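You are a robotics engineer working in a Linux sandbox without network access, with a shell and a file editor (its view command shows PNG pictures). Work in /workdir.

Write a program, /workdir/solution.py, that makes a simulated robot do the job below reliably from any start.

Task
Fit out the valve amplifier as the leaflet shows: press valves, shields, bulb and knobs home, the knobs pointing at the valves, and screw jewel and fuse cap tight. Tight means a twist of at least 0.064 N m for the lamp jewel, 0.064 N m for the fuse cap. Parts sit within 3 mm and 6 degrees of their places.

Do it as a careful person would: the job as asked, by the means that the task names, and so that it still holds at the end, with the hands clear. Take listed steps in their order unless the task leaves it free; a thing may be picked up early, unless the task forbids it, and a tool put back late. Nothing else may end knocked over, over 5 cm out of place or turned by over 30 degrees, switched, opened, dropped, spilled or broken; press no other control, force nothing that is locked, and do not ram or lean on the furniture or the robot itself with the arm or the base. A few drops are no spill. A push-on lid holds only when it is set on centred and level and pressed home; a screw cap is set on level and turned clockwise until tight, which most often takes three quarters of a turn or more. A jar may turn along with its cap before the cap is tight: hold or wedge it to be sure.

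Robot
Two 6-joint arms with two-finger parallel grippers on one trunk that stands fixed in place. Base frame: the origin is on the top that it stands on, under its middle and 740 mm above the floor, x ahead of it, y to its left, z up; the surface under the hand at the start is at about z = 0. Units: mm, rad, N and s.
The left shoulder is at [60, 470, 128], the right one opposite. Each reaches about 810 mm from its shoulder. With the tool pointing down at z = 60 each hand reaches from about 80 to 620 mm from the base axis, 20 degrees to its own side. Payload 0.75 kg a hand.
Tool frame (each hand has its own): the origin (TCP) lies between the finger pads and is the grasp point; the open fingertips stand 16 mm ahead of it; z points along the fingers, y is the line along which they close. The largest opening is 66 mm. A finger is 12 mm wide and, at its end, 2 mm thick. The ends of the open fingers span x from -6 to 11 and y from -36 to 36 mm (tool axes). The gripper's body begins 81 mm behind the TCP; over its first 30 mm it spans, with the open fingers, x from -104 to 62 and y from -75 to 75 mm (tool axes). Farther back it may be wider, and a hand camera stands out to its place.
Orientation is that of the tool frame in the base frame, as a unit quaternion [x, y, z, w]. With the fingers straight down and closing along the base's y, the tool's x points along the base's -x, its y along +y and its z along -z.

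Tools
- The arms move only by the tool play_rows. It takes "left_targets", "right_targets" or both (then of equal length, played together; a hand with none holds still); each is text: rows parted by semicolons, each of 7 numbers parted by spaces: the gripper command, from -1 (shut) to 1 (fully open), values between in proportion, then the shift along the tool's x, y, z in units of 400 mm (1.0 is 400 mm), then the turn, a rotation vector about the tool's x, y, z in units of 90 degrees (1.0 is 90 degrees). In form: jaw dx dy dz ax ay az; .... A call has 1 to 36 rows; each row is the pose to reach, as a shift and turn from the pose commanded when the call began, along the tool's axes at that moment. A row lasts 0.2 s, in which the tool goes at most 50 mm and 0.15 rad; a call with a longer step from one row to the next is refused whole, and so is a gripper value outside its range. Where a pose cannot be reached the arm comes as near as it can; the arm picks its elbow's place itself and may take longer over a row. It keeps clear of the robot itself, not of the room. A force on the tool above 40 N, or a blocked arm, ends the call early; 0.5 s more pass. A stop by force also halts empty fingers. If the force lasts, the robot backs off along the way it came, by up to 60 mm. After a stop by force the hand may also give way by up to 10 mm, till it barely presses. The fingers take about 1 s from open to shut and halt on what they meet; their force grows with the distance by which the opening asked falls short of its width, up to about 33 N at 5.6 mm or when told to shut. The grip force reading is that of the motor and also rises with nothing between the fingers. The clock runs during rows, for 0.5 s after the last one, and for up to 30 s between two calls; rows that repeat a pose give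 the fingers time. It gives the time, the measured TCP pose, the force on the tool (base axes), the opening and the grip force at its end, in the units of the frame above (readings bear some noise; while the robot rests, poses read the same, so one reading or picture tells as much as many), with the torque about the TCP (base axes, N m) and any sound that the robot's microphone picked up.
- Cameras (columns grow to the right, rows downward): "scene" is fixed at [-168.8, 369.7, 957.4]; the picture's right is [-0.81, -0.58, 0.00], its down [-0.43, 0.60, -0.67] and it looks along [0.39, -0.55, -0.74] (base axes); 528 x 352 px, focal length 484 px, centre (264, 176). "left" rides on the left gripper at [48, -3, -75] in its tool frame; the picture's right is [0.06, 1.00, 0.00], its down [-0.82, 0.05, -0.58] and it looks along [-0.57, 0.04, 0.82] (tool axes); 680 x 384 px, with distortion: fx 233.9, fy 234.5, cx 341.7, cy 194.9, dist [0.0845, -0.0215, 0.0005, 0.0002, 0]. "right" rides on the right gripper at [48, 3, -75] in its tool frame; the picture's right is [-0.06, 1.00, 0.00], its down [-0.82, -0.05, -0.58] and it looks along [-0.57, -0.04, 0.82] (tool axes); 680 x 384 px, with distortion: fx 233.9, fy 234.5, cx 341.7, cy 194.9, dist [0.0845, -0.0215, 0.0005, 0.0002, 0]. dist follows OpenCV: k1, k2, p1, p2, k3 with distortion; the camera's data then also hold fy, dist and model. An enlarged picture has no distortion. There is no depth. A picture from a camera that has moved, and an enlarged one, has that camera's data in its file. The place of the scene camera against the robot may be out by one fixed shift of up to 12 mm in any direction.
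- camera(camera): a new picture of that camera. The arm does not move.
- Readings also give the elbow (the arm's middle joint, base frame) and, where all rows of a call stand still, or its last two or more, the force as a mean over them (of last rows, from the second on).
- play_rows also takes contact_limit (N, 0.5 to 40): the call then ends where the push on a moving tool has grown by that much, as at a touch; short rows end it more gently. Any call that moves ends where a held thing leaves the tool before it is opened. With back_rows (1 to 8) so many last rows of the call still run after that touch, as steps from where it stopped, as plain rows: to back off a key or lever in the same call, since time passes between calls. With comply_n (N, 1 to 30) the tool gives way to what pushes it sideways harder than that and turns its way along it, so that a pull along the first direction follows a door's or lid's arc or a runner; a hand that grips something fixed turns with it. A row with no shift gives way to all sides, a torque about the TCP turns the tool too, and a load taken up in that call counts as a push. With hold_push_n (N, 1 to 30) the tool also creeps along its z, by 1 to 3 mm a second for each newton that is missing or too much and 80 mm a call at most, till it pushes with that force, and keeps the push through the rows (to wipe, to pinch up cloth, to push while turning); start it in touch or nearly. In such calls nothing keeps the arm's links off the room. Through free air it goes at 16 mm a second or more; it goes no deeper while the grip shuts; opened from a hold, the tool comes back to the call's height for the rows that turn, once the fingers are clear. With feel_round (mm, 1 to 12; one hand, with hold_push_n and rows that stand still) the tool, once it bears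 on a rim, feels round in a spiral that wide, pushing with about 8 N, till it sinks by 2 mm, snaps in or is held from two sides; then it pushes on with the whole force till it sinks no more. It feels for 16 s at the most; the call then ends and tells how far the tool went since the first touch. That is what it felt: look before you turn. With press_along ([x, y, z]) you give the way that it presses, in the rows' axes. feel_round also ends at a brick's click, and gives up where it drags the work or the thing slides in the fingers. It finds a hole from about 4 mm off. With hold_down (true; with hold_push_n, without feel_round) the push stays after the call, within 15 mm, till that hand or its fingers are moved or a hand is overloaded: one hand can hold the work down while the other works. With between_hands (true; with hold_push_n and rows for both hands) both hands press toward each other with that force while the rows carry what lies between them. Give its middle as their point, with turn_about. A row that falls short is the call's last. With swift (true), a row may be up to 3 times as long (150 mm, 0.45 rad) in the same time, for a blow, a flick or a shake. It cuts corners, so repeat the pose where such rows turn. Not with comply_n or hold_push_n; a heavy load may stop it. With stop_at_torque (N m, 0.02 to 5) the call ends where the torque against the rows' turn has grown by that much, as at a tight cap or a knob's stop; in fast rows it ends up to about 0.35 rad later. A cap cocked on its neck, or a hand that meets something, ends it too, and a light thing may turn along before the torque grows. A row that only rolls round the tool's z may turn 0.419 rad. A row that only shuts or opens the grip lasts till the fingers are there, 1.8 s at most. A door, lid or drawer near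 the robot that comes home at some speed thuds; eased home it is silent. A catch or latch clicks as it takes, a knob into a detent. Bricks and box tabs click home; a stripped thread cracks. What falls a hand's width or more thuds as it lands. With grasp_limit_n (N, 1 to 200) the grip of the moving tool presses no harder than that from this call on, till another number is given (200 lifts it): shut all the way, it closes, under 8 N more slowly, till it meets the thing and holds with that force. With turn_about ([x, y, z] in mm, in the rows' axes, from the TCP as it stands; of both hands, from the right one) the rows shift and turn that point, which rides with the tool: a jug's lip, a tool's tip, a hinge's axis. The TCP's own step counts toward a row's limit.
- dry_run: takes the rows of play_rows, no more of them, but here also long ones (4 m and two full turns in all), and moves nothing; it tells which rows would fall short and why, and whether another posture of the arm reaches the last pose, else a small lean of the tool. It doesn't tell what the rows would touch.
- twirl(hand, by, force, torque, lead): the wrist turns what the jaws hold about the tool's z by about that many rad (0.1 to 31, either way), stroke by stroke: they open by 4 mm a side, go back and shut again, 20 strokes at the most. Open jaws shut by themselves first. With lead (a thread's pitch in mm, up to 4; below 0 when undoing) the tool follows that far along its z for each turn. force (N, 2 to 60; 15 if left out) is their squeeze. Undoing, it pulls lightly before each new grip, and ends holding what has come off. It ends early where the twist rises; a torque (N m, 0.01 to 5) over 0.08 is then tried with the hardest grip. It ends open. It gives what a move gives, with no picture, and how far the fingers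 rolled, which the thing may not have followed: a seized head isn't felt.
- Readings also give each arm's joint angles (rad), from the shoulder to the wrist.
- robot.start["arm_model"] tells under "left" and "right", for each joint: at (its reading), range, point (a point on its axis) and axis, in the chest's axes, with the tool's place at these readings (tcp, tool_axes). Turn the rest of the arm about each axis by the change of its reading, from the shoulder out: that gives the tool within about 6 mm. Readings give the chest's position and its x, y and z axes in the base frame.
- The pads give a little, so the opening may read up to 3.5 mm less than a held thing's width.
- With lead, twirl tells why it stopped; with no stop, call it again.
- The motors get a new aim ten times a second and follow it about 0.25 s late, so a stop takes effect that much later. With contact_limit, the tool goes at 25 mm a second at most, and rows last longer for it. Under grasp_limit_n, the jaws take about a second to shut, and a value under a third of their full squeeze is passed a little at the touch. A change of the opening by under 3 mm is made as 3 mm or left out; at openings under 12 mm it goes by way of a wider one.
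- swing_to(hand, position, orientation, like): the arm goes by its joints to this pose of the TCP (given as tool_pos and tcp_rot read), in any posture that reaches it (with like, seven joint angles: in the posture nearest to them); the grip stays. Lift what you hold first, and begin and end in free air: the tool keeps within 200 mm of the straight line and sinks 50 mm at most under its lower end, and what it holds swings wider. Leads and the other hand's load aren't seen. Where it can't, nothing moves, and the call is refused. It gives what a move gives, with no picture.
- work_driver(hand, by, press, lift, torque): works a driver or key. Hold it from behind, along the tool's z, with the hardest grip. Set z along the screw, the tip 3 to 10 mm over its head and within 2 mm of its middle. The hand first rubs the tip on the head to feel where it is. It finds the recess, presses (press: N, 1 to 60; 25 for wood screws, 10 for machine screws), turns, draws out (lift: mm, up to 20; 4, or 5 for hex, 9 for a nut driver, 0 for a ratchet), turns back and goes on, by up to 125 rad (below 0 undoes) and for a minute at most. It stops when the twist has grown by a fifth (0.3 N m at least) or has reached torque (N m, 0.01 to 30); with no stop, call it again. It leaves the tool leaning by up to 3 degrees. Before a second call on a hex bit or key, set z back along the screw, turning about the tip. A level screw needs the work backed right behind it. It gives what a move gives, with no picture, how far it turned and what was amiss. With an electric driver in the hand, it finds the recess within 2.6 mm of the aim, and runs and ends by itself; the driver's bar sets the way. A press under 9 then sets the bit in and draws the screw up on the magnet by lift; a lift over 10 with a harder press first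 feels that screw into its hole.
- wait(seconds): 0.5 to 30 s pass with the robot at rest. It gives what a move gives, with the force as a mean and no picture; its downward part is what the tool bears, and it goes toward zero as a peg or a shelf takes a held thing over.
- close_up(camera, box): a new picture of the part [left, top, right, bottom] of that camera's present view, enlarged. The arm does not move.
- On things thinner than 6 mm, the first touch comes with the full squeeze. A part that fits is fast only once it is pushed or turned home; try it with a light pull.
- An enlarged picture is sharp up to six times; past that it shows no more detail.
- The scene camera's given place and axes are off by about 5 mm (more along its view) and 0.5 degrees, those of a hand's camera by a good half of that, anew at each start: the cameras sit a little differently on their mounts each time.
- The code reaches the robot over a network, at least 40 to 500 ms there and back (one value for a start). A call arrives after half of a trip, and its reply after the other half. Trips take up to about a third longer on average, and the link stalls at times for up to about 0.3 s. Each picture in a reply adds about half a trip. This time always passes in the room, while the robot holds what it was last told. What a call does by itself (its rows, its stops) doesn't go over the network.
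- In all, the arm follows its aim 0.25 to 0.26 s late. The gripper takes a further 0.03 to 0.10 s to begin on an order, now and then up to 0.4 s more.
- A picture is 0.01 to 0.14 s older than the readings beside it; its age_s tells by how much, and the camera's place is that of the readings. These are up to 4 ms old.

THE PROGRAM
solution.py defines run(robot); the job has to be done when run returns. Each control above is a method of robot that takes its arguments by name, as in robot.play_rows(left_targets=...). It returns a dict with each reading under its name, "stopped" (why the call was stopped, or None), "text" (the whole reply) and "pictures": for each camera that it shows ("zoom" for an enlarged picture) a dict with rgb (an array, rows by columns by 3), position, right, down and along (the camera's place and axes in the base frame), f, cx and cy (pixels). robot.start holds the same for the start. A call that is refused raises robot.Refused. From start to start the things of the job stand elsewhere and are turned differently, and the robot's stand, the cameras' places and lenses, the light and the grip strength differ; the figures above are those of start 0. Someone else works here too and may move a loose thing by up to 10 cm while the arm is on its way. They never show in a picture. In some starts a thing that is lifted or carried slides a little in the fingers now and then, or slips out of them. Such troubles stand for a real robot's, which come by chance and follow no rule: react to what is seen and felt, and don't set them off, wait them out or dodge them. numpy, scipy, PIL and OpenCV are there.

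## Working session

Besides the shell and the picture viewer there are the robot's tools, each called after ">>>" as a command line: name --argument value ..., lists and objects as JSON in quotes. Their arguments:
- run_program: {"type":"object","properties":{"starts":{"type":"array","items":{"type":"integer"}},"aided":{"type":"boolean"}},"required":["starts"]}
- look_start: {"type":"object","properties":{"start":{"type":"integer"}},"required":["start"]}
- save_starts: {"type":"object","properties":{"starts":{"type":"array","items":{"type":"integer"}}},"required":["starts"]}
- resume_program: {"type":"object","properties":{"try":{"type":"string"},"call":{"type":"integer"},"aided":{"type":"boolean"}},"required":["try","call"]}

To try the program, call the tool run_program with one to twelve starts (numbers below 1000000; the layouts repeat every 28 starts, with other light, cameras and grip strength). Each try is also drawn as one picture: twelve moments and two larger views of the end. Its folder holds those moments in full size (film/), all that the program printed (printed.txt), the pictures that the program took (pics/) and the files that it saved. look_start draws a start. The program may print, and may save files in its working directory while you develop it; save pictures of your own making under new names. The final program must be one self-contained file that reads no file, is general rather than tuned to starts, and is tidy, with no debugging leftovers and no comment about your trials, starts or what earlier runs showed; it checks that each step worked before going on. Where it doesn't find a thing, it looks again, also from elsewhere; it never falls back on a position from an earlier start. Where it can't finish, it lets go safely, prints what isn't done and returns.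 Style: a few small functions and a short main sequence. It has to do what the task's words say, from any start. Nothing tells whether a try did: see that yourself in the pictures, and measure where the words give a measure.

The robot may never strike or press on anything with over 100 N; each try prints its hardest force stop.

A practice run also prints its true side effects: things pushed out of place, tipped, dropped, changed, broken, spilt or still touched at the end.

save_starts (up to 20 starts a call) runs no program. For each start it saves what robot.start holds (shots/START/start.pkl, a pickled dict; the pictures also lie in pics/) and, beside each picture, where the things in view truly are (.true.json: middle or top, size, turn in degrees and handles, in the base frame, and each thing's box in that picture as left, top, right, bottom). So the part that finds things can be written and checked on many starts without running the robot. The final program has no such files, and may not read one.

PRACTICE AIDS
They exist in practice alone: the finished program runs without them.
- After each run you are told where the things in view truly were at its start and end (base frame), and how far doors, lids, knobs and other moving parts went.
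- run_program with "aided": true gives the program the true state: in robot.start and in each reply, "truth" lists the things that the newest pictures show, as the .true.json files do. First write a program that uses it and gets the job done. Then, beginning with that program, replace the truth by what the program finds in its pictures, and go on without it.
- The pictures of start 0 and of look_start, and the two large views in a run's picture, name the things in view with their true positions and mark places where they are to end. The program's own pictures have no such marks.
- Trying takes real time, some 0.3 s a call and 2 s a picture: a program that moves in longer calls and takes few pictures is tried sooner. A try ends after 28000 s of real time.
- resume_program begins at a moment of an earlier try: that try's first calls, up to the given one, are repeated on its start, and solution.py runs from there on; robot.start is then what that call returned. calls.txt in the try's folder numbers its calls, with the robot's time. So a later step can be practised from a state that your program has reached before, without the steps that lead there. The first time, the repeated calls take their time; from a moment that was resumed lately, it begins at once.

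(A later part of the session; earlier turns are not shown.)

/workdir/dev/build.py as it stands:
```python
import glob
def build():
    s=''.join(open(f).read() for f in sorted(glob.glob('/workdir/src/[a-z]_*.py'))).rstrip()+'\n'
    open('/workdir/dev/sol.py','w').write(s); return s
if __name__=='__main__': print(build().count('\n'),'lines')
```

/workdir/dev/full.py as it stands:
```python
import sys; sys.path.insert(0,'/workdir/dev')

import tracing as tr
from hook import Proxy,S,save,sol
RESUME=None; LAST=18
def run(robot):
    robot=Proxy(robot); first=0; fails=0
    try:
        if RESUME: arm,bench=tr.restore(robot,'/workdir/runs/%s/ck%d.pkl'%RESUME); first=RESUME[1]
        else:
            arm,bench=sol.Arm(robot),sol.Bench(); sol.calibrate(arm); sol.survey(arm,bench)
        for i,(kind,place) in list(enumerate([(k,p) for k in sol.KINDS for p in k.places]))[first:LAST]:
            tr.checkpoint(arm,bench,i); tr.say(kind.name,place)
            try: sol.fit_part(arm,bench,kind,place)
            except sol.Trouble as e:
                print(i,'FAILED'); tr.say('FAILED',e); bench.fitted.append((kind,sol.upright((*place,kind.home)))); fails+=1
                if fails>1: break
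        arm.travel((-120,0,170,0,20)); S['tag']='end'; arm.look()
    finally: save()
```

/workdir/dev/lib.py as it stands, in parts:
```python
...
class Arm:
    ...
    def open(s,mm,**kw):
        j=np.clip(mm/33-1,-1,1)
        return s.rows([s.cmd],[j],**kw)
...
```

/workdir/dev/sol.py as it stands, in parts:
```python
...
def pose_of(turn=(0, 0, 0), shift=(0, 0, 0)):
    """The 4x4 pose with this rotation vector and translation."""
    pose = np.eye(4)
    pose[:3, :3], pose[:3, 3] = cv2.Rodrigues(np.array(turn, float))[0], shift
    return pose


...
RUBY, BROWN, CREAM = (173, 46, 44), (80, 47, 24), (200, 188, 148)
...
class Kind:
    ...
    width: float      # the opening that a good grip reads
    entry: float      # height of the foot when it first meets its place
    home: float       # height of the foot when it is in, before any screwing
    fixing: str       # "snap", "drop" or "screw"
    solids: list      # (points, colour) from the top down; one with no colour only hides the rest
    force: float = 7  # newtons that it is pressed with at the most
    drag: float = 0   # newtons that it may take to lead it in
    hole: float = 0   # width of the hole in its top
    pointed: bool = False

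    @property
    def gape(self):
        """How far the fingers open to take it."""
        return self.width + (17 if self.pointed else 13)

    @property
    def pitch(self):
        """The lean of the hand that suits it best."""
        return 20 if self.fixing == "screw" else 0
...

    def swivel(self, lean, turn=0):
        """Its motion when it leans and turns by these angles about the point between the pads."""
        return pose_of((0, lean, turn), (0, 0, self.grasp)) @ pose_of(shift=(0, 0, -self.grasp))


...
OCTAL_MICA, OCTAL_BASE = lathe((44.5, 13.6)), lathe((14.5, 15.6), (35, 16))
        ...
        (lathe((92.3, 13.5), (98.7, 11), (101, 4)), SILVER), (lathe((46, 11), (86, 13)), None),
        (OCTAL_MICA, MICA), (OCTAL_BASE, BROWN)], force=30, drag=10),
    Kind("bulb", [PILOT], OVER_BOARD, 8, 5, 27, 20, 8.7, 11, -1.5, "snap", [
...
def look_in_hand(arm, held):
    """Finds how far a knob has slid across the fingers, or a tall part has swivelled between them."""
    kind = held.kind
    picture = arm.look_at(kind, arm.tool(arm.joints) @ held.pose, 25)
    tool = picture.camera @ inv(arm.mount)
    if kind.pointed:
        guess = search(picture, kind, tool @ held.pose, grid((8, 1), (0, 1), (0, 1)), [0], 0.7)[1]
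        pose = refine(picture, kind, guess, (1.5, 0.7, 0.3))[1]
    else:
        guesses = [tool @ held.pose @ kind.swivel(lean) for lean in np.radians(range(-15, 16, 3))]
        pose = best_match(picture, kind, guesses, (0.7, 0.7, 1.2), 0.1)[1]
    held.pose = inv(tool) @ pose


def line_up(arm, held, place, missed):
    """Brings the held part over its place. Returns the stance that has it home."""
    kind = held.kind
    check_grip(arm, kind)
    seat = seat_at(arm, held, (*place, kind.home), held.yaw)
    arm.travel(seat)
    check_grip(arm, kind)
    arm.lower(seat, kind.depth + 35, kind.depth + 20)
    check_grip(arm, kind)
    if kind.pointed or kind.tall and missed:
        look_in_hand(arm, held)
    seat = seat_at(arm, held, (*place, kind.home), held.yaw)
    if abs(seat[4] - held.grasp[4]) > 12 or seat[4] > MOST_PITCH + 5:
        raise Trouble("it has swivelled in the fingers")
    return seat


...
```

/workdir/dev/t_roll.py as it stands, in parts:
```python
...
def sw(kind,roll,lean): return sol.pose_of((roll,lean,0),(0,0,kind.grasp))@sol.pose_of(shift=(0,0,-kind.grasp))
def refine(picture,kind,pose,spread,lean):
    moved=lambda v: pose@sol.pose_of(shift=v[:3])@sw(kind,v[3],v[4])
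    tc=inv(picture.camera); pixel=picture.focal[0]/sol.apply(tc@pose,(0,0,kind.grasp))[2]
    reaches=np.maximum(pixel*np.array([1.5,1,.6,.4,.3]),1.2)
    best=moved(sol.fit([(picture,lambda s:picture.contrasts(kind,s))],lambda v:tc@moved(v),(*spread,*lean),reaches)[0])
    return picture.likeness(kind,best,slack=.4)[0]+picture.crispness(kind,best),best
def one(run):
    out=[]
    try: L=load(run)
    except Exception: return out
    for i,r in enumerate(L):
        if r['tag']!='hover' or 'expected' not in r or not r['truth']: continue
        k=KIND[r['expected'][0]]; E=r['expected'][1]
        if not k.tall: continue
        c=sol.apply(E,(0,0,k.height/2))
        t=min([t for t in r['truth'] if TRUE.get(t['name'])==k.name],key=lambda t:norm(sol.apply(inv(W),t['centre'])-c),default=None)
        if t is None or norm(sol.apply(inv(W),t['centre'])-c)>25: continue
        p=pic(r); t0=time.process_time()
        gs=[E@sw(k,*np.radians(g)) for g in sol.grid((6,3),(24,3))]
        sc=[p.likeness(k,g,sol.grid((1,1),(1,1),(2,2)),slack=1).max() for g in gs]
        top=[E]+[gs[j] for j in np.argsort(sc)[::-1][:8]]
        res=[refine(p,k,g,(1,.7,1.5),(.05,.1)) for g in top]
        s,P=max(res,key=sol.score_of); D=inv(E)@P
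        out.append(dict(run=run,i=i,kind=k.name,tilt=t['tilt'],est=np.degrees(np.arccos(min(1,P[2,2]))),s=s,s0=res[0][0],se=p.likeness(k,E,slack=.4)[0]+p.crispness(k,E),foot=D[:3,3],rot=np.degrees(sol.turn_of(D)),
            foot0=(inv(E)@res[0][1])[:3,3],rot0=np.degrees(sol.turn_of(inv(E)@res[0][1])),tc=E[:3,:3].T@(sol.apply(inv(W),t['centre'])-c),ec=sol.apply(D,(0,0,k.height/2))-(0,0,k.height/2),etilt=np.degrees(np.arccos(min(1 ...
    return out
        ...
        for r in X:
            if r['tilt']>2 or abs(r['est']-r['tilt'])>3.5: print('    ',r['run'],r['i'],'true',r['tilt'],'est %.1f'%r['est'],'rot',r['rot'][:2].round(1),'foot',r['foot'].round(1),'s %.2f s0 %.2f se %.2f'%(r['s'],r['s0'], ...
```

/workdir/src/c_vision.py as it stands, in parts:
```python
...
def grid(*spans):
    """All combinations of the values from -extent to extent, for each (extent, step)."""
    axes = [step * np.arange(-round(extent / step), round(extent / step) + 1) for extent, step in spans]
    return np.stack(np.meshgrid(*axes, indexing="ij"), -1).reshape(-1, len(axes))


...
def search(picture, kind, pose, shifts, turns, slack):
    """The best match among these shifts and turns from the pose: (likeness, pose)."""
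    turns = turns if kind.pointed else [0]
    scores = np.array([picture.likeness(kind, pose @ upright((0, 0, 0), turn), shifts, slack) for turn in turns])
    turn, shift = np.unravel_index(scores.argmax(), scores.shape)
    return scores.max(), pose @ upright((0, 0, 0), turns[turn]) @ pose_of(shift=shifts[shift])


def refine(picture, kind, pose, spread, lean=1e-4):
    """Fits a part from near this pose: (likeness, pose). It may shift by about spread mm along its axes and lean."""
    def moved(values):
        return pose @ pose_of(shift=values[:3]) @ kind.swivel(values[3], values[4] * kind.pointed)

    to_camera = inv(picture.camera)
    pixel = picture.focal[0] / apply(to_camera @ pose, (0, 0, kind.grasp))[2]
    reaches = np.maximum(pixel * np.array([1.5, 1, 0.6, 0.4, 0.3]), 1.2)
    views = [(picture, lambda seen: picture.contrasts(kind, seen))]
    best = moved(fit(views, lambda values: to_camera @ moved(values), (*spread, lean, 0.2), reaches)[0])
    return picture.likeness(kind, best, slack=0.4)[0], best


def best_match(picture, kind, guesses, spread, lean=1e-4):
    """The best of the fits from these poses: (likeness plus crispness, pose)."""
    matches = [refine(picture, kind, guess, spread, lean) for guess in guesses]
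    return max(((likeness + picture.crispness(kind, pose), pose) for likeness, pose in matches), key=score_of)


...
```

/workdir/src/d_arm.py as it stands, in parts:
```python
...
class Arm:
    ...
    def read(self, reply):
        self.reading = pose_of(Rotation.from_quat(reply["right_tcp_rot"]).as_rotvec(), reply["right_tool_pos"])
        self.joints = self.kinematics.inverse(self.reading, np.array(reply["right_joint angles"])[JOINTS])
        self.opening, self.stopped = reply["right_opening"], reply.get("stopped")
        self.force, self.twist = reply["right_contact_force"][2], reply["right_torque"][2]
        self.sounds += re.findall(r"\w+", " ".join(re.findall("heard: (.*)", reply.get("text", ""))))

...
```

View /workdir/view/a.png

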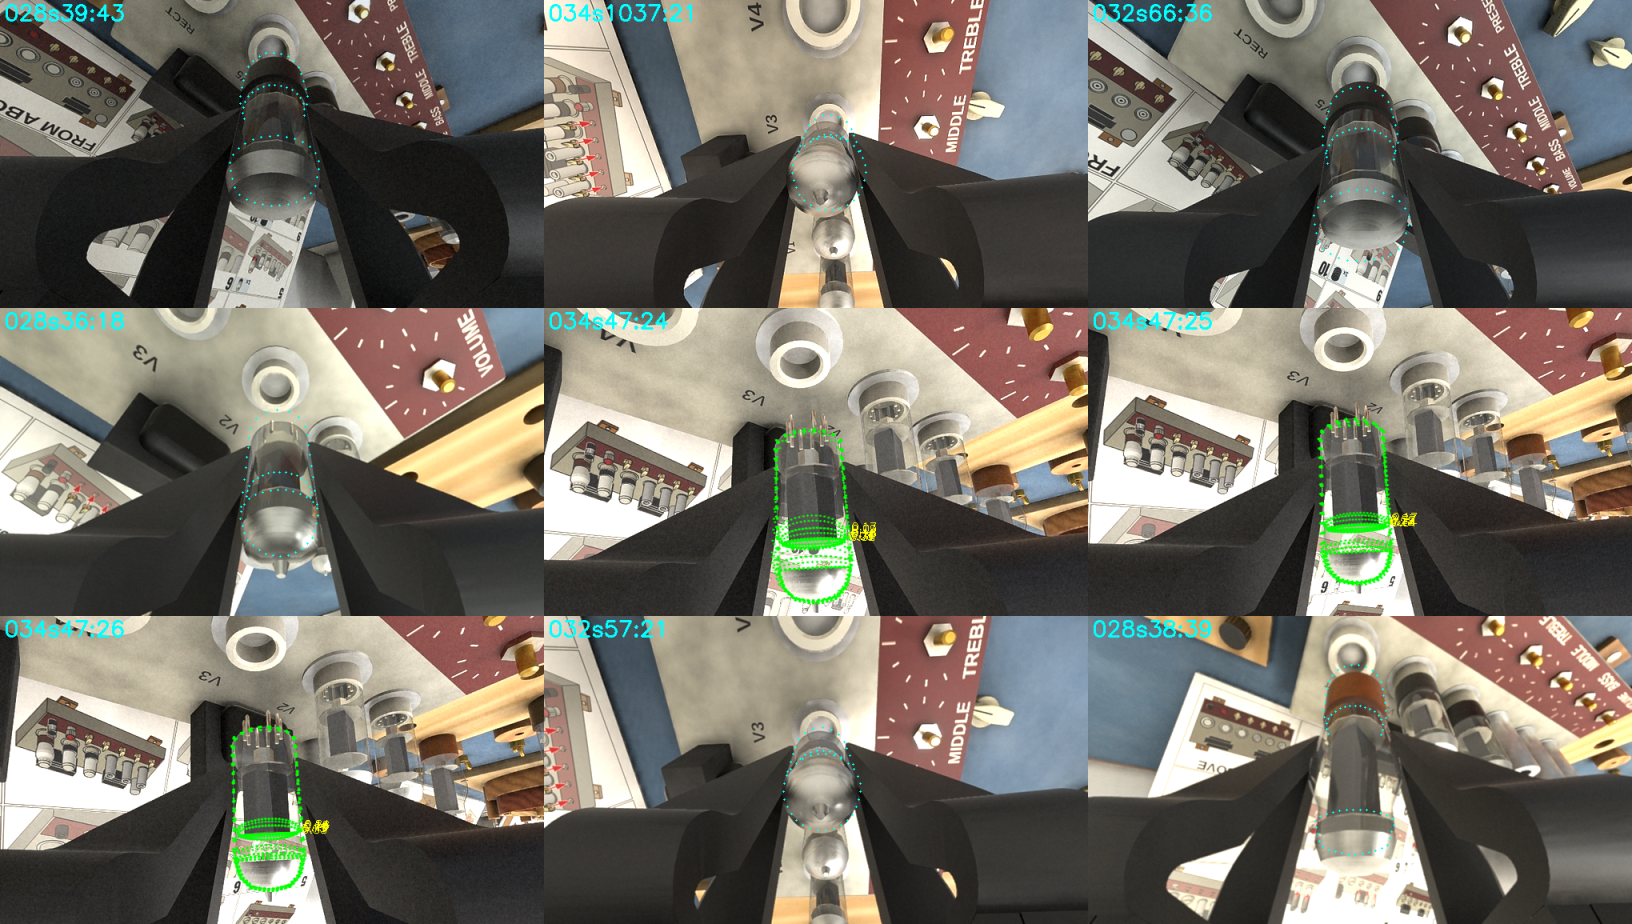

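```bash
cd /workdir; python - <<'E'
s=open('dev/t_roll.py').read()
a=s.index("        gs=[E@sw"); b=s.index("        res=[refine")
s=s[:a]+"""        gs=[E@sw(k,*np.radians(g)) for g in sol.grid((6,3),(21,3))]
        rough=sorted([sol.search(p,k,g,sol.grid((4,1),(1,1),(6,1.5)),[0],.8) for g in gs],key=sol.score_of,reverse=True)
        top=[E]+[g for _,g in rough[:10]]
"""+s[b:]
s=s.replace("if r['tilt']>2 or abs(r['est']-r['tilt'])>3.5:","if r['tilt']>2 or abs(r['est']-r['tilt'])>2.5 or norm((r['ec']-r['tc'])[:2])>2 or r['s']<.8:").replace("'foot',r['foot'].round(1),'s %","'foot',r['foot'].round(1),'tc',r['tc'].round(1),'ec',r['ec'].round(1),'s %")
open('dev/t_roll.py','w').write(s)
E
OMP_NUM_THREADS=1 timeout 570 python dev/t_roll.py 036 034 035 032 031 030 029 028
```

```text
small valve 183 time 0.6
  straight 168 foot mean [ 0.15  0.03 -0.21] sd [0.75 0.62 1.6 ] rot mean [0.32 0.27 0.  ] sd [0.75 2.01 0.01] true c sd [0.65 0.57 1.  ] c err sd [1.19 0.49 1.68] s [0.86 1.1 ]
     028_start33 15 true 1 est 5.6 rot [5.1 2.9] foot [ 2.8  3.6 -3.8] tc [-0.4  0.4  0.9] ec [ 4.3  0.9 -4. ] s 0.83 s0 0.78 se 0.51
     028_start33 18 true 1 est 5.8 rot [2.7 5.7] foot [-0.5  1.1 -1.9] tc [-0.2  0.4  1.2] ec [ 2.4 -0.3 -2. ] s 0.78 s0 0.67 se 0.46
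     028_start34 15 true 1 est 5.4 rot [1. 6.] foot [-0.8  0.7 -4.2] tc [-0.5  0.4  0.3] ec [ 2.2  0.2 -4.4] s 1.10 s0 0.96 se 0.46
     028_start34 18 true 1 est 6.9 rot [2.3 7.5] foot [-0.1  0.9 -3.4] tc [-0.4  0.   2.1] ec [ 3.8 -0.3 -3.7] s 0.90 s0 0.89 se 0.28
     028_start39 22 true 1 est 6.1 rot [0.7 6.7] foot [-0.6 -0.8 -4.8] tc [-0.4 -0.1  1.7] ec [ 2.8 -1.1 -5. ] s 0.84 s0 0.82 se 0.12
     030_start33 7 true 9 est 1.5 rot [-0.1 -1.7] foot [ 4.2  0.1 -4. ] tc [-1.7  0.4  0.1] ec [ 3.3  0.2 -4.1] s 0.85 s0 0.62 se 0.49
     032_start36 21 true 1 est 7.9 rot [0.2 8.5] foot [-1.2  0.  -4.9] tc [-0.8 -0.  -0. ] ec [ 3.2 -0.1 -5.3] s 1.02 s0 0.98 se 0.69
     032_start39 19 true 1 est 11.7 rot [ 2.4 12.1] foot [-1.8  0.2 -5.6] tc [0.9 0.  1.1] ec [ 4.4 -1.  -6.3] s 0.77 s0 0.53 se 0.12
     032_start57 21 true 1 est 5.1 rot [-1.  -4.2] foot [ 1.7 -0.8  0.5] tc [ 1.1 -0.8 -1.7] ec [-0.4 -0.3  0.4] s 0.99 s0 0.57 se 0.29
     032_start60 18 true 1 est 7.7 rot [2.3 8.1] foot [ 0.8  0.1 -3.3] tc [ 1.3 -0.3 -0. ] ec [ 4.9 -1.1 -3.6] s 0.77 s0 0.64 se 0.12
     032_start72 21 true 1 est 2.7 rot [ 0.4 -2.1] foot [-1.4  0.2  5.3] tc [-0.2 -0.2 -0.6] ec [-2.5 -0.   5.3] s 1.07 s0 1.00 se 0.60
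     034_start1037 21 true 1 est 4.1 rot [-0.8 -3.7] foot [ 2.4 -1.7  2.8] tc [ 1.7 -2.  -0.1] ec [ 0.5 -1.3  2.7] s 0.70 s0 0.38 se 0.28
     034_start1126 18 true 1 est 8.0 rot [-0.2  8.8] foot [-0.1  1.  -6.4] tc [-0.3  0.9 -0.2] ec [ 4.4  1.1 -6.8] s 1.00 s0 0.79 se 0.60
     034_start1126 21 true 1 est 3.2 rot [-0.2  4. ] foot [ 2.   0.4 -6.5] tc [-0.1  0.8 -0.5] ec [ 4.1  0.5 -6.6] s 1.03 s0 0.90 se 0.57
     034_start45 24 true 5 est 3.7 rot [-0.3  4.4] foot [-1.8 -0.7  0.7] tc [ 0.5 -0.2 -0.2] ec [ 0.4 -0.6  0.6] s 1.12 s0 0.43 se 0.44
     034_start46 21 true 0 est 3.1 rot [0.2 3.4] foot [ 2.6 -0.1 -4.4] tc [ 0.5 -0.1 -0.6] ec [ 4.4 -0.2 -4.5] s 1.06 s0 1.05 se 0.90
     034_start46 24 true 5 est 3.5 rot [-0.6  4.1] foot [-3.2  0.   0.3] tc [ 0.3  0.4 -0.2] ec [-1.1  0.3  0.3] s 1.08 s0 1.08 se 0.78
     034_start46 26 true 3 est 2.1 rot [-0.7  2.5] foot [-1.5 -0.3 -0. ] tc [ 0.6 -0.2 -0.4] ec [-0.2  0.  -0. ] s 0.89 s0 0.89 se 0.71
     034_start46 27 true 3 est 1.1 rot [-0.4  1.6] foot [-1.2 -0.4  0.2] tc [ 0.3 -0.1 -0.1] ec [-0.4 -0.2  0.2] s 0.92 s0 0.92 se 0.88
     034_start46 28 true 9 est 8.6 rot [-2.1  8.7] foot [-2.2 -1.2 -0.7] tc [ 0.2  0.  -0.5] ec [ 2.3 -0.1 -1.1] s 1.07 s0 0.82 se 0.32
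     034_start47 22 true 10 est 9.0 rot [-0.3  9.7] foot [-4.8 -0.7  0.8] tc [ 1.4  0.2 -0.2] ec [ 0.2 -0.5  0.4] s 1.02 s0 0.42 se 0.34
     034_start47 23 true 7 est 5.4 rot [-1.   5.9] foot [-2.2 -1.3 -0.5] tc [ 0.9 -0.7  0.1] ec [ 0.9 -0.8 -0.6] s 1.12 s0 1.11 se 0.20
     034_start47 24 true 6 est 20.2 rot [ 1.8 21.1] foot [-11.9   0.1   1.5] tc [ 0.2  0.2 -0.1] ec [-1.2 -0.8 -0.5] s 0.88 s0 0.46 se 0.47
     034_start47 25 true 1 est 1.1 rot [-0.3  1.7] foot [ 2.8 -1.3 -0.8] tc [ 0.1  0.1 -0.2] ec [ 3.7 -1.2 -0.8] s 0.94 s0 0.80 se 0.38
     034_start47 26 true 0 est 6.7 rot [2.3 7.1] foot [ 0.1 -0.5 -1. ] tc [ 0.2 -0.1  0.1] ec [ 3.7 -1.7 -1.2] s 0.76 s0 0.64 se 0.72
shield 159 time 0.5
  straight 157 foot mean [ 0.77 -0.52 -0.01] sd [2.03 0.89 1.15] rot mean [-0.44 -0.66 -0.  ] sd [0.85 1.39 0.02] true c sd [0.76 0.7  0.89] c err sd [1.28 0.73 0.82] s [1.33 1.55]
     028_start28 27 true 1 est 4.0 rot [-1.5 -3.3] foot [ 4.7 -2.  -0.9] tc [ 0.5 -0.2 -0.3] ec [ 2.9 -1.2 -0.9] s 1.53 s0 1.52 se 1.10
     028_start30 27 true 1 est 4.0 rot [-0.6 -3.2] foot [ 4.  -0.6 -2.6] tc [-0.2 -0.1 -2.7] ec [ 2.2 -0.2 -2.7] s 1.43 s0 1.42 se 0.42
     028_start33 24 true 1 est 5.6 rot [-0.6 -4.6] foot [ 7.  -0.3 -0.8] tc [1.  0.4 0.5] ec [ 4.4  0.  -0.9] s 1.58 s0 1.58 se 0.27
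     028_start38 30 true 1 est 2.9 rot [-0.2 -2.6] foot [ 5.  -0.2 -3.5] tc [ 0.9  0.  -3.1] ec [ 3.6 -0.1 -3.6] s 1.48 s0 1.46 se 1.02
     028_start39 37 true 1 est 4.1 rot [-2.1  4.9] foot [-5.9 -2.2  3.5] tc [ 0.5  0.7 -0.3] ec [-3.2 -1.   3.4] s 1.32 s0 1.31 se 0.23
     032_start31 27 true 0 est 2.5 rot [-0.7 -2.3] foot [ 3.2 -1.5 -1.5] tc [-0.2  0.7 -0.9] ec [ 2.  -1.1 -1.6] s 1.56 s0 1.55 se 0.77
     032_start31 30 true 0 est 2.5 rot [ 0.1 -2.1] foot [ 4.  -1.  -2.7] tc [ 0.3  0.5 -1.9] ec [ 2.8 -1.1 -2.7] s 1.56 s0 1.56 se 0.64
     032_start32 30 true 1 est 6.1 rot [-2.  -5.1] foot [ 5.6 -2.6 -2.2] tc [-1.2 -0.5 -0.3] ec [ 2.8 -1.5 -2.4] s 1.36 s0 1.35 se 0.25
     032_start40 27 true 1 est 3.5 rot [-0.5 -2.6] foot [ 4.3 -1.2 -1.3] tc [ 0.8 -0.9 -0.6] ec [ 2.9 -0.9 -1.3] s 1.58 s0 1.56 se 0.78
     032_start41 31 true 1 est 3.7 rot [-1.8 -2.6] foot [ 3.  -2.4 -1.5] tc [-0.9 -0.6 -1.2] ec [ 1.6 -1.4 -1.5] s 1.46 s0 1.44 se 0.45
     032_start63 30 true 0 est 2.7 rot [ 0.  -2.2] foot [ 4.1 -1.1 -1.8] tc [ 0.6 -0.1 -1.5] ec [ 2.8 -1.1 -1.8] s 1.53 s0 1.53 se 0.56
     032_start66 30 true 1 est 2.8 rot [-2.3 -1.1] foot [ 1.3 -1.9 -1.3] tc [-1.   0.7 -1.2] ec [ 0.6 -0.6 -1.3] s 1.42 s0 1.41 se 0.33
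     034_start1008 27 true 0 est 4.3 rot [-2.4 -3.4] foot [ 4.1 -2.5 -1.3] tc [ 0.6 -0.  -0.8] ec [ 2.2 -1.2 -1.4] s 1.52 s0 1.50 se 0.94
     034_start1037 27 true 1 est 4.0 rot [-0.1 -3.5] foot [ 5.  -0.8 -0.8] tc [ 0.5 -1.4 -0.3] ec [ 3.  -0.8 -0.9] s 1.55 s0 1.55 se 0.64
     034_start1066 24 true 1 est 5.3 rot [-0.5 -4.7] foot [ 6.9 -1.4 -1.7] tc [ 0.2 -1.2 -0.1] ec [ 4.3 -1.1 -1.8] s 1.55 s0 1.53 se 0.65
     034_start1066 30 true 1 est 4.7 rot [ 0.2 -4.4] foot [ 6.2 -0.8 -2.5] tc [ 0.1 -0.2 -1.4] ec [ 3.7 -0.9 -2.6] s 1.40 s0 1.39 se 0.59
     034_start1126 24 true 1 est 3.8 rot [ 0.2 -2.9] foot [ 3.6  0.8 -2.5] tc [-0.1  0.7 -1.7] ec [ 1.9  0.7 -2.5] s 1.59 s0 1.56 se 0.31
     034_start1126 30 true 1 est 3.0 rot [-0.4 -2.2] foot [ 3.1  0.4 -1.4] tc [-0.4  0.6 -0.6] ec [ 1.8  0.6 -1.5] s 1.54 s0 1.53 se 0.61
     034_start1191 27 true 1 est 2.8 rot [ 0.4 -2. ] foot [ 3.7  1.  -1.6] tc [ 0.4  1.2 -0.7] ec [ 2.6  0.8 -1.7] s 1.49 s0 1.46 se 0.93
     034_start43 24 true 1 est 2.0 rot [-1.2 -0.9] foot [ 1.3 -0.3 -0.4] tc [-0.9  1.5 -1.1] ec [ 0.9  0.4 -0.4] s 1.62 s0 1.62 se 0.67
     034_start47 35 true 0 est 1.9 rot [-0.1 -1.9] foot [ 1.8 -0.7 -0.8] tc [-0.8  0.8 -0. ] ec [ 0.8 -0.7 -0.8] s 1.66 s0 1.64 se 0.51
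     035_start36 27 true 1 est 2.7 rot [-1.  -1.8] foot [ 3.4 -0.5 -1.6] tc [-0.1  0.2 -1.6] ec [ 2.4  0.  -1.6] s 1.63 s0 1.61 se 1.11
     035_start41 24 true 1 est 4.1 rot [-1.  -3.2] foot [ 3.2 -1.6 -1.7] tc [-1.4 -0.7 -0.9] ec [ 1.4 -1.  -1.8] s 1.66 s0 1.65 se 0.27
     035_start41 30 true 1 est 3.2 rot [ 1.5 -2.4] foot [ 2.6  1.6 -0.9] tc [-0.2 -0.9 -0.9] ec [ 1.3  0.7 -0.9] s 1.49 s0 1.46 se 0.82
     035_start46 27 true 1 est 1.2 rot [1.  1.3] foot [-3.6  1.   2.2] tc [-0.8  0.   0.9] ec [-2.8  0.5  2.2] s 1.59 s0 1.58 se 1.13
     036_start2286 27 true 1 est 1.7 rot [-1.2  2. ] foot [-2.2 -1.4  3.1] tc [ 1.2 -0.4  1.1] ec [-1.1 -0.7  3.1] s 1.62 s0 1.60 se 0.15
     036_start2333 27 true 1 est 1.1 rot [-1.1  0.8] foot [-2.2 -0.8  0.9] tc [ 0.3 -0.8 -1.2] ec [-1.8 -0.2  0.9] s 1.62 s0 1.61 se 0.71
power valve 107 time 0.6
  straight 99 foot mean [-0.22  0.09  0.17] sd [0.73 0.52 1.18] rot mean [ 0.21  0.03 -0.  ] sd [0.47 0.48 0.01] true c sd [0.83 0.55 1.21] c err sd [0.57 0.4  0.65] s [1.2  1.34]
     030_start33 23 true 3 est 3.7 rot [-0.1  3.6] foot [-2.9  0.1  1.8] tc [0.5 0.5 0.5] ec [-0.2  0.1  1.7] s 1.29 s0 0.78 se 0.27
     032_start41 37 true 1 est 3.5 rot [-0.3 -2.8] foot [-0.6 -0.6  3.5] tc [ 1.3 -0.4 -0.8] ec [-2.8 -0.4  3.5] s 1.28 s0 1.15 se 1.13
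rectifier 56 time 0.7
  straight 46 foot mean [-0.05  0.07  0.68] sd [0.79 0.55 1.05] rot mean [ 0.12 -0.33  0.  ] sd [0.51 0.66 0.01] true c sd [0.77 0.47 1.11] c err sd [0.58 0.4  0.6 ] s [1.32 1.47]
     034_start45 42 true 1 est 1.9 rot [-0.1 -1.3] foot [-0.7 -0.1  1.3] tc [ 0.2 -0.3 -0.3] ec [-1.9 -0.   1.3] s 1.37 s0 0.97 se 0.98
     035_start47 44 true 3 est 2.8 rot [2.7 0.1] foot [0.5 2.8 0.3] tc [ 0.4  1.1 -0.2] ec [0.6 0.4 0.3] s 1.33 s0 1.33 se 0.56
     036_start2169 39 true 4 est 4.3 rot [-4.5 -0.4] foot [-1.1 -5.2  1.7] tc [-0.8 -1.2  0.2] ec [-1.4 -1.3  1.6] s 1.57 s0 1.56 se 0.44
     036_start2169 40 true 10 est 10.3 rot [-8.  -6.7] foot [ 4.9 -8.9  4. ] tc [ 0.  -1.6  2. ] ec [-0.9 -1.9  3.1] s 1.49 s0 0.37 se 0.38
     036_start2169 41 true 19 est 18.6 rot [ -8.  -16.4] foot [15.4 -8.2  4.8] tc [ 0.5 -0.9  1.3] ec [ 1.1 -1.2  2.2] s 1.35 s0 0.65 se 0.35
     036_start2169 42 true 23 est 22.4 rot [ -6.6 -21.1] foot [21.4 -7.4  3.4] tc [ 2.  -1.3  0.2] ec [ 3.2 -1.7 -0.3] s 1.33 s0 0.62 se 0.47
     036_start2169 43 true 21 est 21.9 rot [ -6.8 -20.7] foot [17.6 -7.   6.4] tc [ 2.1 -1.3  0.4] ec [-0.1 -1.   2.8] s 1.20 s0 0.55 se 0.39
```

```bash
cd /workdir; python - <<'E'
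s=open('dev/t_roll.py').read()
a=s.index("        gs=[E@sw"); b=s.index("s,P=max(res")
s=s[:a]+"""        V=os.environ['V']; big=k.name=='rectifier'
        if V=='A':
            res=[refine(p,k,E@sw(k,0,l),(.7,.7,1.2),(1e-4,.1)) for l in np.radians([0]+list(range(-15,16,3)))]
        else:
            gs=[E@sw(k,*np.radians(g)) for g in sol.grid((6*big,3),(21 if V=='B' else 15,3))]
            rough=sorted([sol.search(p,k,g,sol.grid((1,1),(1,1),(4.5,1.5)),[0],.8) for g in gs],key=sol.score_of,reverse=True)
            top=[E]+[g for _,g in rough[:10]]
            res=[refine(p,k,g,(.7,.7,1.2),(.05 if big else 1e-4,.1)) for g in top]
        """+s[b:]
s=s.replace("if r['tilt']>2 or abs(r['est']-r['tilt'])>2.5 or norm((r['ec']-r['tc'])[:2])>2 or r['s']<.8:","if abs(r['est']-r['tilt'])>3 or norm((r['ec']-r['tc'])[:2])>2.5:")
open('dev/t_roll.py','w').write(s)
E
for v in A B; do echo == $v; V=$v OMP_NUM_THREADS=1 timeout 280 python dev/t_roll.py 036 034 035 032 031 030 029 028 | cut -c1-200; done
```

```text
== A
small valve 183 time 0.3
  straight 168 foot mean [-0.04 -0.1  -0.05] sd [0.61 0.51 0.59] rot mean [ 0.    0.06 -0.  ] sd [0.   1.29 0.  ] true c sd [0.65 0.57 1.  ] c err sd [0.54 0.48 0.81] s [0.79 1.05]
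     028_start36 18 true 1 est 9.9 rot [ 0.  10.6] foot [-4.2 -0.2  0.9] tc [1.1 0.4 3.5] ec [ 1.2 -0.2  0.4] s 0.66 s0 0.53 se 0.31
     028_start36 28 true 1 est 5.6 rot [-0.   6.2] foot [-2.4 -0.1  0.3] tc [0.4 0.4 1.5] ec [ 0.8 -0.1  0.1] s 0.92 s0 0.35 se 0.27
     032_start57 21 true 1 est 4.8 rot [-0. -4.] foot [ 1.7 -0.6  0.4] tc [ 1.1 -0.8 -1.7] ec [-0.4 -0.6  0.3] s 0.89 s0 0.69 se 0.29
     034_start1037 21 true 1 est 0.7 rot [ 0.  -0.3] foot [-0.2 -0.   0.1] tc [ 1.7 -2.  -0.1] ec [-0.3 -0.   0.1] s 0.48 s0 0.48 se 0.28
     034_start47 26 true 0 est 3.9 rot [-0.   4.7] foot [-2.5 -0.5 -0.1] tc [ 0.2 -0.1  0.1] ec [-0.  -0.5 -0.2] s 0.71 s0 0.63 se 0.72
shield 159 time 0.2
  straight 157 foot mean [-0.19 -0.01  0.33] sd [0.45 0.55 0.75] rot mean [-0.   -0.01  0.  ] sd [0.   0.73 0.  ] true c sd [0.76 0.7  0.89] c err sd [0.57 0.68 0.5 ] s [1.33 1.55]
power valve 107 time 0.3
  straight 99 foot mean [-0.15 -0.07 -0.01] sd [0.94 0.46 0.71] rot mean [ 0.    0.09 -0.  ] sd [0.   0.87 0.  ] true c sd [0.83 0.55 1.21] c err sd [0.48 0.41 0.89] s [0.98 1.32]
     028_start30 33 true 1 est 4.2 rot [ 0.  -3.8] foot [ 3.2  0.4 -0.1] tc [ 2.  -0.2  0.9] ec [ 0.4  0.4 -0.2] s 0.98 s0 0.97 se 0.77
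     028_start39 43 true 1 est 4.4 rot [ 0.  -3.3] foot [2.7 0.5 0.2] tc [-0.2  0.9  4. ] ec [0.2 0.5 0.1] s 0.61 s0 0.51 se 0.29
     032_start66 36 true 1 est 4.8 rot [0.  5.4] foot [-4.6  0.7  0.1] tc [-0.5  0.5 -4.4] ec [-0.5  0.7 -0.1] s 0.56 s0 0.25 se 0.19
rectifier 56 time 0.3
  straight 46 foot mean [ 0.15 -0.02  0.4 ] sd [1.09 0.35 0.56] rot mean [ 0.   -0.38  0.  ] sd [0.   0.87 0.  ] true c sd [0.77 0.47 1.11] c err sd [0.56 0.37 1.02] s [1.09 1.44]
     028_start38 39 true 1 est 4.9 rot [ 0.  -4.4] foot [ 4.5 -0.3  0.9] tc [-0.8  0.4  5. ] ec [ 0.6 -0.3  0.7] s 0.70 s0 0.67 se 0.41
     036_start2169 40 true 10 est 6.0 rot [0.  6.2] foot [-5.9 -0.3  1. ] tc [ 0.  -1.6  2. ] ec [-0.5 -0.3  0.7] s 0.56 s0 0.37 se 0.38
     036_start2169 41 true 19 est 6.0 rot [0.  6.3] foot [-6.4  0.3  1.1] tc [ 0.5 -0.9  1.3] ec [-0.9  0.3  0.8] s 0.76 s0 0.74 se 0.35
     036_start2169 42 true 23 est 8.2 rot [ 0.  -7.9] foot [ 8.4 -0.  -0.1] tc [ 2.  -1.3  0.2] ec [ 1.4 -0.  -0.6] s 0.68 s0 0.53 se 0.47
     036_start2169 43 true 21 est 13.4 rot [ 0.  13.6] foot [-13.8   0.3   1.8] tc [ 2.1 -1.3  0.4] ec [-1.9  0.3  0.4] s 0.53 s0 0.48 se 0.39
== B
small valve 183 time 0.3
  straight 168 foot mean [-0.03 -0.17  0.15] sd [0.86 0.62 1.06] rot mean [ 0.   -0.04 -0.  ] sd [0.   1.45 0.  ] true c sd [0.65 0.57 1.  ] c err sd [0.59 0.52 0.81] s [0.9  1.09]
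     028_start33 18 true 1 est 4.9 rot [0.  5.4] foot [-1.   0.5 -0.2] tc [-0.2  0.4  1.2] ec [ 1.8  0.5 -0.3] s 0.73 s0 0.67 se 0.46
     032_start57 21 true 1 est 4.8 rot [-0. -4.] foot [ 1.7 -0.6  0.4] tc [ 1.1 -0.8 -1.7] ec [-0.4 -0.6  0.3] s 0.89 s0 0.69 se 0.29
     034_start1037 21 true 1 est 5.9 rot [-0.  -5.5] foot [ 3.2 -1.6 -0.8] tc [ 1.7 -2.  -0.1] ec [ 0.4 -1.6 -0.9] s 0.74 s0 0.48 se 0.28
     034_start47 25 true 1 est 13.5 rot [ 0.  14.2] foot [-7.  -1.   0.4] tc [ 0.1  0.1 -0.2] ec [ 0.2 -1.  -0.5] s 0.90 s0 0.76 se 0.38
     034_start47 26 true 0 est 3.7 rot [0.  4.6] foot [-2.8 -0.5 -0.1] tc [ 0.2 -0.1  0.1] ec [-0.5 -0.5 -0.1] s 0.74 s0 0.63 se 0.72
     036_start2228 21 true 1 est 2.7 rot [ 0.  -1.7] foot [-0.7 -0.6  4.2] tc [ 1.1 -0.7 -1.3] ec [-1.5 -0.6  4.2] s 0.90 s0 0.89 se 0.70
     036_start2315 21 true 0 est 2.6 rot [ 0.  -2.6] foot [-0.6 -0.   1.5] tc [ 0.8  0.2 -1.5] ec [-2.  -0.   1.4] s 1.03 s0 0.96 se 0.40
shield 159 time 0.2
  straight 157 foot mean [ 0.24 -0.02  0.15] sd [1.21 0.56 0.93] rot mean [-0.   -0.29  0.  ] sd [0.  1.1 0. ] true c sd [0.76 0.7  0.89] c err sd [0.91 0.68 0.69] s [1.33 1.55]
     032_start60 30 true 1 est 4.1 rot [-0.  -3.2] foot [ 3.4  0.1 -0.6] tc [-0.4 -0.4  0.1] ec [ 1.6  0.1 -0.7] s 1.41 s0 1.38 se 0.97
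power valve 107 time 0.3
  straight 99 foot mean [-0.15 -0.1   0.05] sd [0.76 0.49 1.03] rot mean [ 0.    0.05 -0.  ] sd [0.   0.56 0.  ] true c sd [0.83 0.55 1.21] c err sd [0.5  0.43 0.63] s [1.15 1.33]
     032_start39 35 true 1 est 4.4 rot [ 0.  -3.9] foot [ 3.6 -0.2  2.8] tc [2.6 0.5 1.7] ec [ 0.6 -0.2  2.7] s 1.01 s0 0.95 se 0.07
rectifier 56 time 0.5
  straight 46 foot mean [-0.04  0.06  0.66] sd [0.76 0.57 1.07] rot mean [ 0.1 -0.3  0. ] sd [0.57 0.63 0.01] true c sd [0.77 0.47 1.11] c err sd [0.57 0.41 0.57] s [1.33 1.47]
```

```bash
cd /workdir; cp -r src old/src_036; python - <<'E'
import re
def sub(f,a,b):
    s=open(f).read(); assert s.count(a)==1,(f,a,s.count(a)); open(f,'w').write(s.replace(a,b))
sub('src/b_models.py',"    pointed: bool = False\n","    pointed: bool = False\n    bulged: bool = False  # whether its glass lets it roll sideways between the pads\n")
sub('src/b_models.py','''    def swivel(self, lean, turn=0):
        """Its motion when it leans and turns by these angles about the point between the pads."""
        return pose_of((0, lean, turn), (0, 0, self.grasp))''','''    def swivel(self, roll, lean, turn=0):
        """Its motion when it rolls, leans and turns by these angles about the point between the pads."""
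        return pose_of((roll, lean, turn), (0, 0, self.grasp))''')
sub('src/b_models.py',"(OCTAL_BASE, BROWN)], force=30, drag=10)","(OCTAL_BASE, BROWN)], force=30, drag=10, bulged=True)")
sub('src/c_vision.py','''def refine(picture, kind, pose, spread, lean=1e-4):
    """Fits a part from near this pose: (likeness, pose). It may shift by about spread mm along its axes and lean."""
    def moved(values):
        return pose @ pose_of(shift=values[:3]) @ kind.swivel(values[3], values[4] * kind.pointed)
''','''def refine(picture, kind, pose, spread, tilt=1e-4):
    """Fits a part from near this pose: (likeness, pose). It may shift by about spread mm along its axes and tilt."""
    def moved(values):
        return pose @ pose_of(shift=values[:3]) @ kind.swivel(*values[3:] * (kind.bulged, 1, kind.pointed))
''')
sub('src/c_vision.py',"(*spread, lean, 0.2), reaches)","(*spread, tilt / 2, tilt, 0.2), reaches)")
sub('src/c_vision.py',"def best_match(picture, kind, guesses, spread, lean=1e-4):","def best_match(picture, kind, guesses, spread, tilt=1e-4):")
sub('src/c_vision.py',"refine(picture, kind, guess, spread, lean)","refine(picture, kind, guess, spread, tilt)")
sub('src/h_fit.py','''    if kind.pointed:
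        guess = search(picture, kind, tool @ held.pose, grid((8, 1), (0, 1), (0, 1)), [0], 0.7)[1]
        pose = refine(picture, kind, guess, (1.5, 0.7, 0.3))[1]
    else:
        guesses = [tool @ held.pose @ kind.swivel(lean) for lean in np.radians(range(-15, 16, 3))]
        pose = best_match(picture, kind, guesses, (0.7, 0.7, 1.2), 0.1)[1]
''','''    pose = tool @ held.pose
    if kind.pointed:
        guess = search(picture, kind, pose, grid((8, 1), (0, 1), (0, 1)), [0], 0.7)[1]
        pose = refine(picture, kind, guess, (1.5, 0.7, 0.3))[1]
    else:
        tilts, slides = np.radians(grid((6 * kind.bulged, 3), (21, 3))), grid((1, 1), (1, 1), (4.5, 1.5))
        rough = [search(picture, kind, pose @ kind.swivel(*tilt), slides, [0], 0.8) for tilt in tilts]
        guesses = [pose] + [guess for _, guess in sorted(rough, key=score_of)[-10:]]
        pose = best_match(picture, kind, guesses, (0.7, 0.7, 1.2), 0.1)[1]
''')
sub('src/h_fit.py',"    if kind.pointed or kind.tall and missed:\n","    if kind.pointed or kind.bulged or kind.tall and missed:\n")
E
python dev/build.py; awk 'length>120' dev/sol.py; grep -n "swivel(" dev/sol.py; sed -i 's/^RESUME=.*/RESUME=("036_start2169",8); LAST=10/' dev/full.py; cp dev/full.py solution.py; head -6 solution.py
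```

```text
1116 lines
172:    def swivel(self, roll, lean, turn=0):
356:        return pose @ pose_of(shift=values[:3]) @ kind.swivel(*values[3:] * (kind.bulged, 1, kind.pointed))
926:        rough = [search(picture, kind, pose @ kind.swivel(*tilt), slides, [0], 0.8) for tilt in tilts]
import sys; sys.path.insert(0,'/workdir/dev')

import tracing as tr
from hook import Proxy,S,save,sol
RESUME=("036_start2169",8); LAST=10
def run(robot):
```

>>> resume_program --try "036_start2169" --call 325 --aided true

```text
start 2169: the program ran to its end; ended at 531 s after 80 calls; force stops 0; side effects: none; picture: runs/037_start2169/film.png
truly, at the start (base frame, mm): glass fuse middle [329.0, -455.0, 24.0], turned -88.0 degrees; small valve middle [261.0, 19.0, 43.0], turned -100.0 degrees; valve shield middle [221.0, -513.0, 40.0], turned -88.0 degrees; small valve middle [345.0, 4.0, 43.0], turned -100.0 degrees; valve shield middle [301.0, -510.0, 40.0], turned -88.0 degrees; small valve middle [429.0, -11.0, 43.0], turned -100.0 degrees; valve shield middle [381.0, -507.0, 40.0], turned -88.0 degrees; power valve middle [271.0, 72.0, 49.0], turned -100.0 degrees; power valve middle [355.0, 57.0, 49.0], turned -100.0 degrees; rectifier valve middle [438.0, 42.0, 57.0], turned -100.0 degrees; lamp jewel middle [269.0, -457.0, 20.0], turned -88.0 degrees; fuse cap middle [389.0, -453.0, 17.0], turned -88.0 degrees; pointer knob middle [279.0, -206.0, 8.0], turned -33.0 degrees; pointer knob middle [239.0, -134.0, 8.0], turned -143.0 degrees; pointer knob middle [220.0, -208.0, 8.0], turned -52.0 degrees; pointer knob middle [185.0, -264.0, 8.0], turned -1.0 degrees
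truly, at the end (base frame, mm): glass fuse middle [330.0, -455.0, 24.0], turned -88.0 degrees; valve shield middle [378.0, -176.0, 83.0], turned -40.0 degrees; small valve middle [378.0, -130.0, 82.0], turned -110.0 degrees; valve shield middle [378.0, -84.0, 83.0], turned -41.0 degrees; valve shield middle [378.0, -130.0, 83.0], turned -40.0 degrees; power valve middle [378.0, -228.0, 94.0], turned -130.0 degrees; power valve middle [378.0, -280.0, 94.0], turned -120.0 degrees; rectifier valve middle [380.0, -337.0, 103.0], turned -122.0 degrees; pilot bulb middle [322.0, -301.0, 63.0], turned 50.0 degrees; lamp jewel middle [270.0, -457.0, 20.0], turned -88.0 degrees; fuse cap middle [390.0, -453.0, 17.0], turned -88.0 degrees; pointer knob middle [279.0, -206.0, 8.0], turned -33.0 degrees; pointer knob middle [239.0, -134.0, 8.0], turned -143.0 degrees; pointer knob middle [220.0, -208.0, 8.0], turned -52.0 degrees; pointer knob middle [185.0, -264.0, 8.0], turned -1.0 degrees; pointer knob middle [170.0, -329.0, 8.0], turned -131.0 degrees
```

```bash
cd /workdir; awk '/^== 8 /,/^== 9 /' runs/037_start2169/trace.txt | grep -v "pic40\|pic2 " | cut -c1-220 | head -80
```

```text
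== 8 call 325 t 0
rectifier (0, -124)
    326 take z 130.2 yaw 40 err 1.3 0.5 6.2 -0.0 0.9 push 0 F [ 1  0 -3] T -0.01 o 36.4
    327 take z 131.2 yaw 53 err 0.9 1.3 7.2 0.2 0.5 push 0 F [-4 -5 -2] T -0.02 o 36.4
  pic0 take like 0.81 crisp 0.99 at [ 60.8 252.6 -45.5] head -0 tilt 0.0
  pic0 take like 0.81 crisp 0.99 at [ 60.8 252.6 -45.5] head -0 tilt 0.0
    330 take z 130.4 yaw 50 err 0.8 2.1 6.4 0.1 0.4 push 0 F [-5 -8 -4] T 0.00 o 48.4
    331 take z 92.8 yaw 50 err -0.2 1.6 15.3 0.1 1.0 push 0 F [6 8 2] T -0.01 o 48.4
    332 take z 62.4 yaw 50 err -0.5 1.5 -3.1 0.2 -0.1 push 0 F [1 0 2] T 0.02 o 48.4
  pic1 take like 0.73 crisp 0.94 at [ 60.7 252.5 -45.5] head -0 tilt 0.0
  pic1 take like 0.73 crisp 0.94 at [ 60.7 252.5 -45.5] head -0 tilt 0.0
    334 take z 56.6 yaw 50 err -1.1 0.7 -3.9 0.2 -0.2 push 0 F [2 1 2] T -0.02 o 48.4
    335 take z 31.9 yaw 51 err -0.8 0.9 0.4 0.5 0.1 push 0 F [0 0 1] T 0.03 o 48.4
    336 take z 14.0 yaw 51 err -0.0 -0.4 -0.5 0.6 -0.0 push 0 F [0 1 2] T -0.03 o 48.4
    grip 0 err [ 0.5  0.1 -0.7] o 35.1
    338 take z 31.9 yaw 50 err 1.1 1.0 7.4 0.3 0.8 push 0 F [ 1  1 -3] T -0.01 o 35.1
    339 take z 56.8 yaw 50 err 0.8 -0.3 7.3 0.2 0.8 push 0 F [ 1  1 -4] T -0.01 o 35.1
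  took, opening 35.1 held [33.2  0.  63. ] grasp [ 61. 252.  14.  50.  30.] yaw 30 head -0
    340 hover z 136.4 yaw 50 err -11.9 -14.9 12.4 0.3 1.1 push 0 F [ 2  4 -1] T -0.03 o 34.9
    341 hover z 127.3 yaw 30 err 0.2 1.6 3.3 0.3 0.3 push 0 F [4 1 0] T -0.01 o 34.9
    342 hover z 54.1 yaw 30 err 0.8 1.6 3.7 0.4 0.1 push 0 F [0 0 2] T 0.04 o 34.9
    343 hover z 37.2 yaw 31 err 0.5 1.5 1.8 0.6 0.2 push 0 F [0 0 2] T 0.03 o 34.9
  seat [-0.   0.   0.  29.9 30.3] tip [33.6  4.8 61. ] opening 34.9 TRUE 0.7,0.2,-1.4/5
    345 lead z 28.5 yaw 30 err -0.7 -0.5 0.1 0.4 0.2 push 0 F [1 0 1] T 0.00 o 34.9
    346 lead z 24.4 yaw 30 err 0.7 0.1 1.0 0.4 0.4 push 0 F [0 0 2] T 0.02 o 34.9
    347 lead z 18.3 yaw 30 err -0.4 0.1 -0.1 0.4 0.4 push 0 F [0 1 1] T 0.04 o 34.9
    348 lead z 17.2 yaw 30 err 0.3 0.2 0.3 0.4 0.4 push 0 F [1 0 2] T 0.03 o 34.9
    349 lead z 15.8 yaw 30 err 0.5 0.2 0.4 0.4 0.4 push 0 F [0 0 2] T 0.03 o 34.9
    350 lead z 13.9 yaw 30 err 0.3 0.2 0.0 0.4 0.3 push 0 F [0 0 3] T -0.02 o 34.9
    351 lead z 12.8 yaw 30 err -0.4 -0.2 0.4 0.5 0.3 push 0 F [-2 -1  3] T 0.07 o 34.9
    352 lead z 12.1 yaw 30 err -0.2 -0.0 1.2 0.4 0.4 push 0 F [-1 -1  5] T 0.07 o 34.9
    353 lead z 8.7 yaw 30 err -0.2 0.0 -1.4 0.3 0.3 push 7 F [2 1 5] T 0.02 o 34.9
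  led in
    354 press z 6.8 yaw 30 err -0.2 -0.1 0.1 0.2 0.2 push 8 F [ 0  1 11] T 0.04 o 34.9
    355 press z 5.4 yaw 30 err 0.7 -0.0 0.6 0.2 0.4 push 13 F [ 1  1 15] T 0.00 o 34.9
    356 press z 5.2 yaw 30 err 0.7 -0.2 1.7 0.2 0.5 push 17 F [ 1  2 18] T -0.01 o 34.9
    357 press z 4.5 yaw 30 err 0.9 -0.3 1.3 -0.0 0.6 push 20 F [ 1  0 22] T -0.01 o 34.9
    358 heard: snap
    358 press z 2.0 yaw 30 err -0.1 -0.7 -0.5 0.3 0.2 push 24 F [-1  0 25] T -0.16 o 34.9
    359 letgo z 2.0 yaw 31 err -0.2 -0.3 -0.5 0.7 0.2 push 0 F [-3 -1  6] T 0.07 o 34.9
    361 letgo z 124.4 yaw 30 err 0.8 -1.1 3.1 0.1 1.0 push 0 F [ 1  0 -2] T -0.05 o 44.9
== 9 call 361 t 473
```

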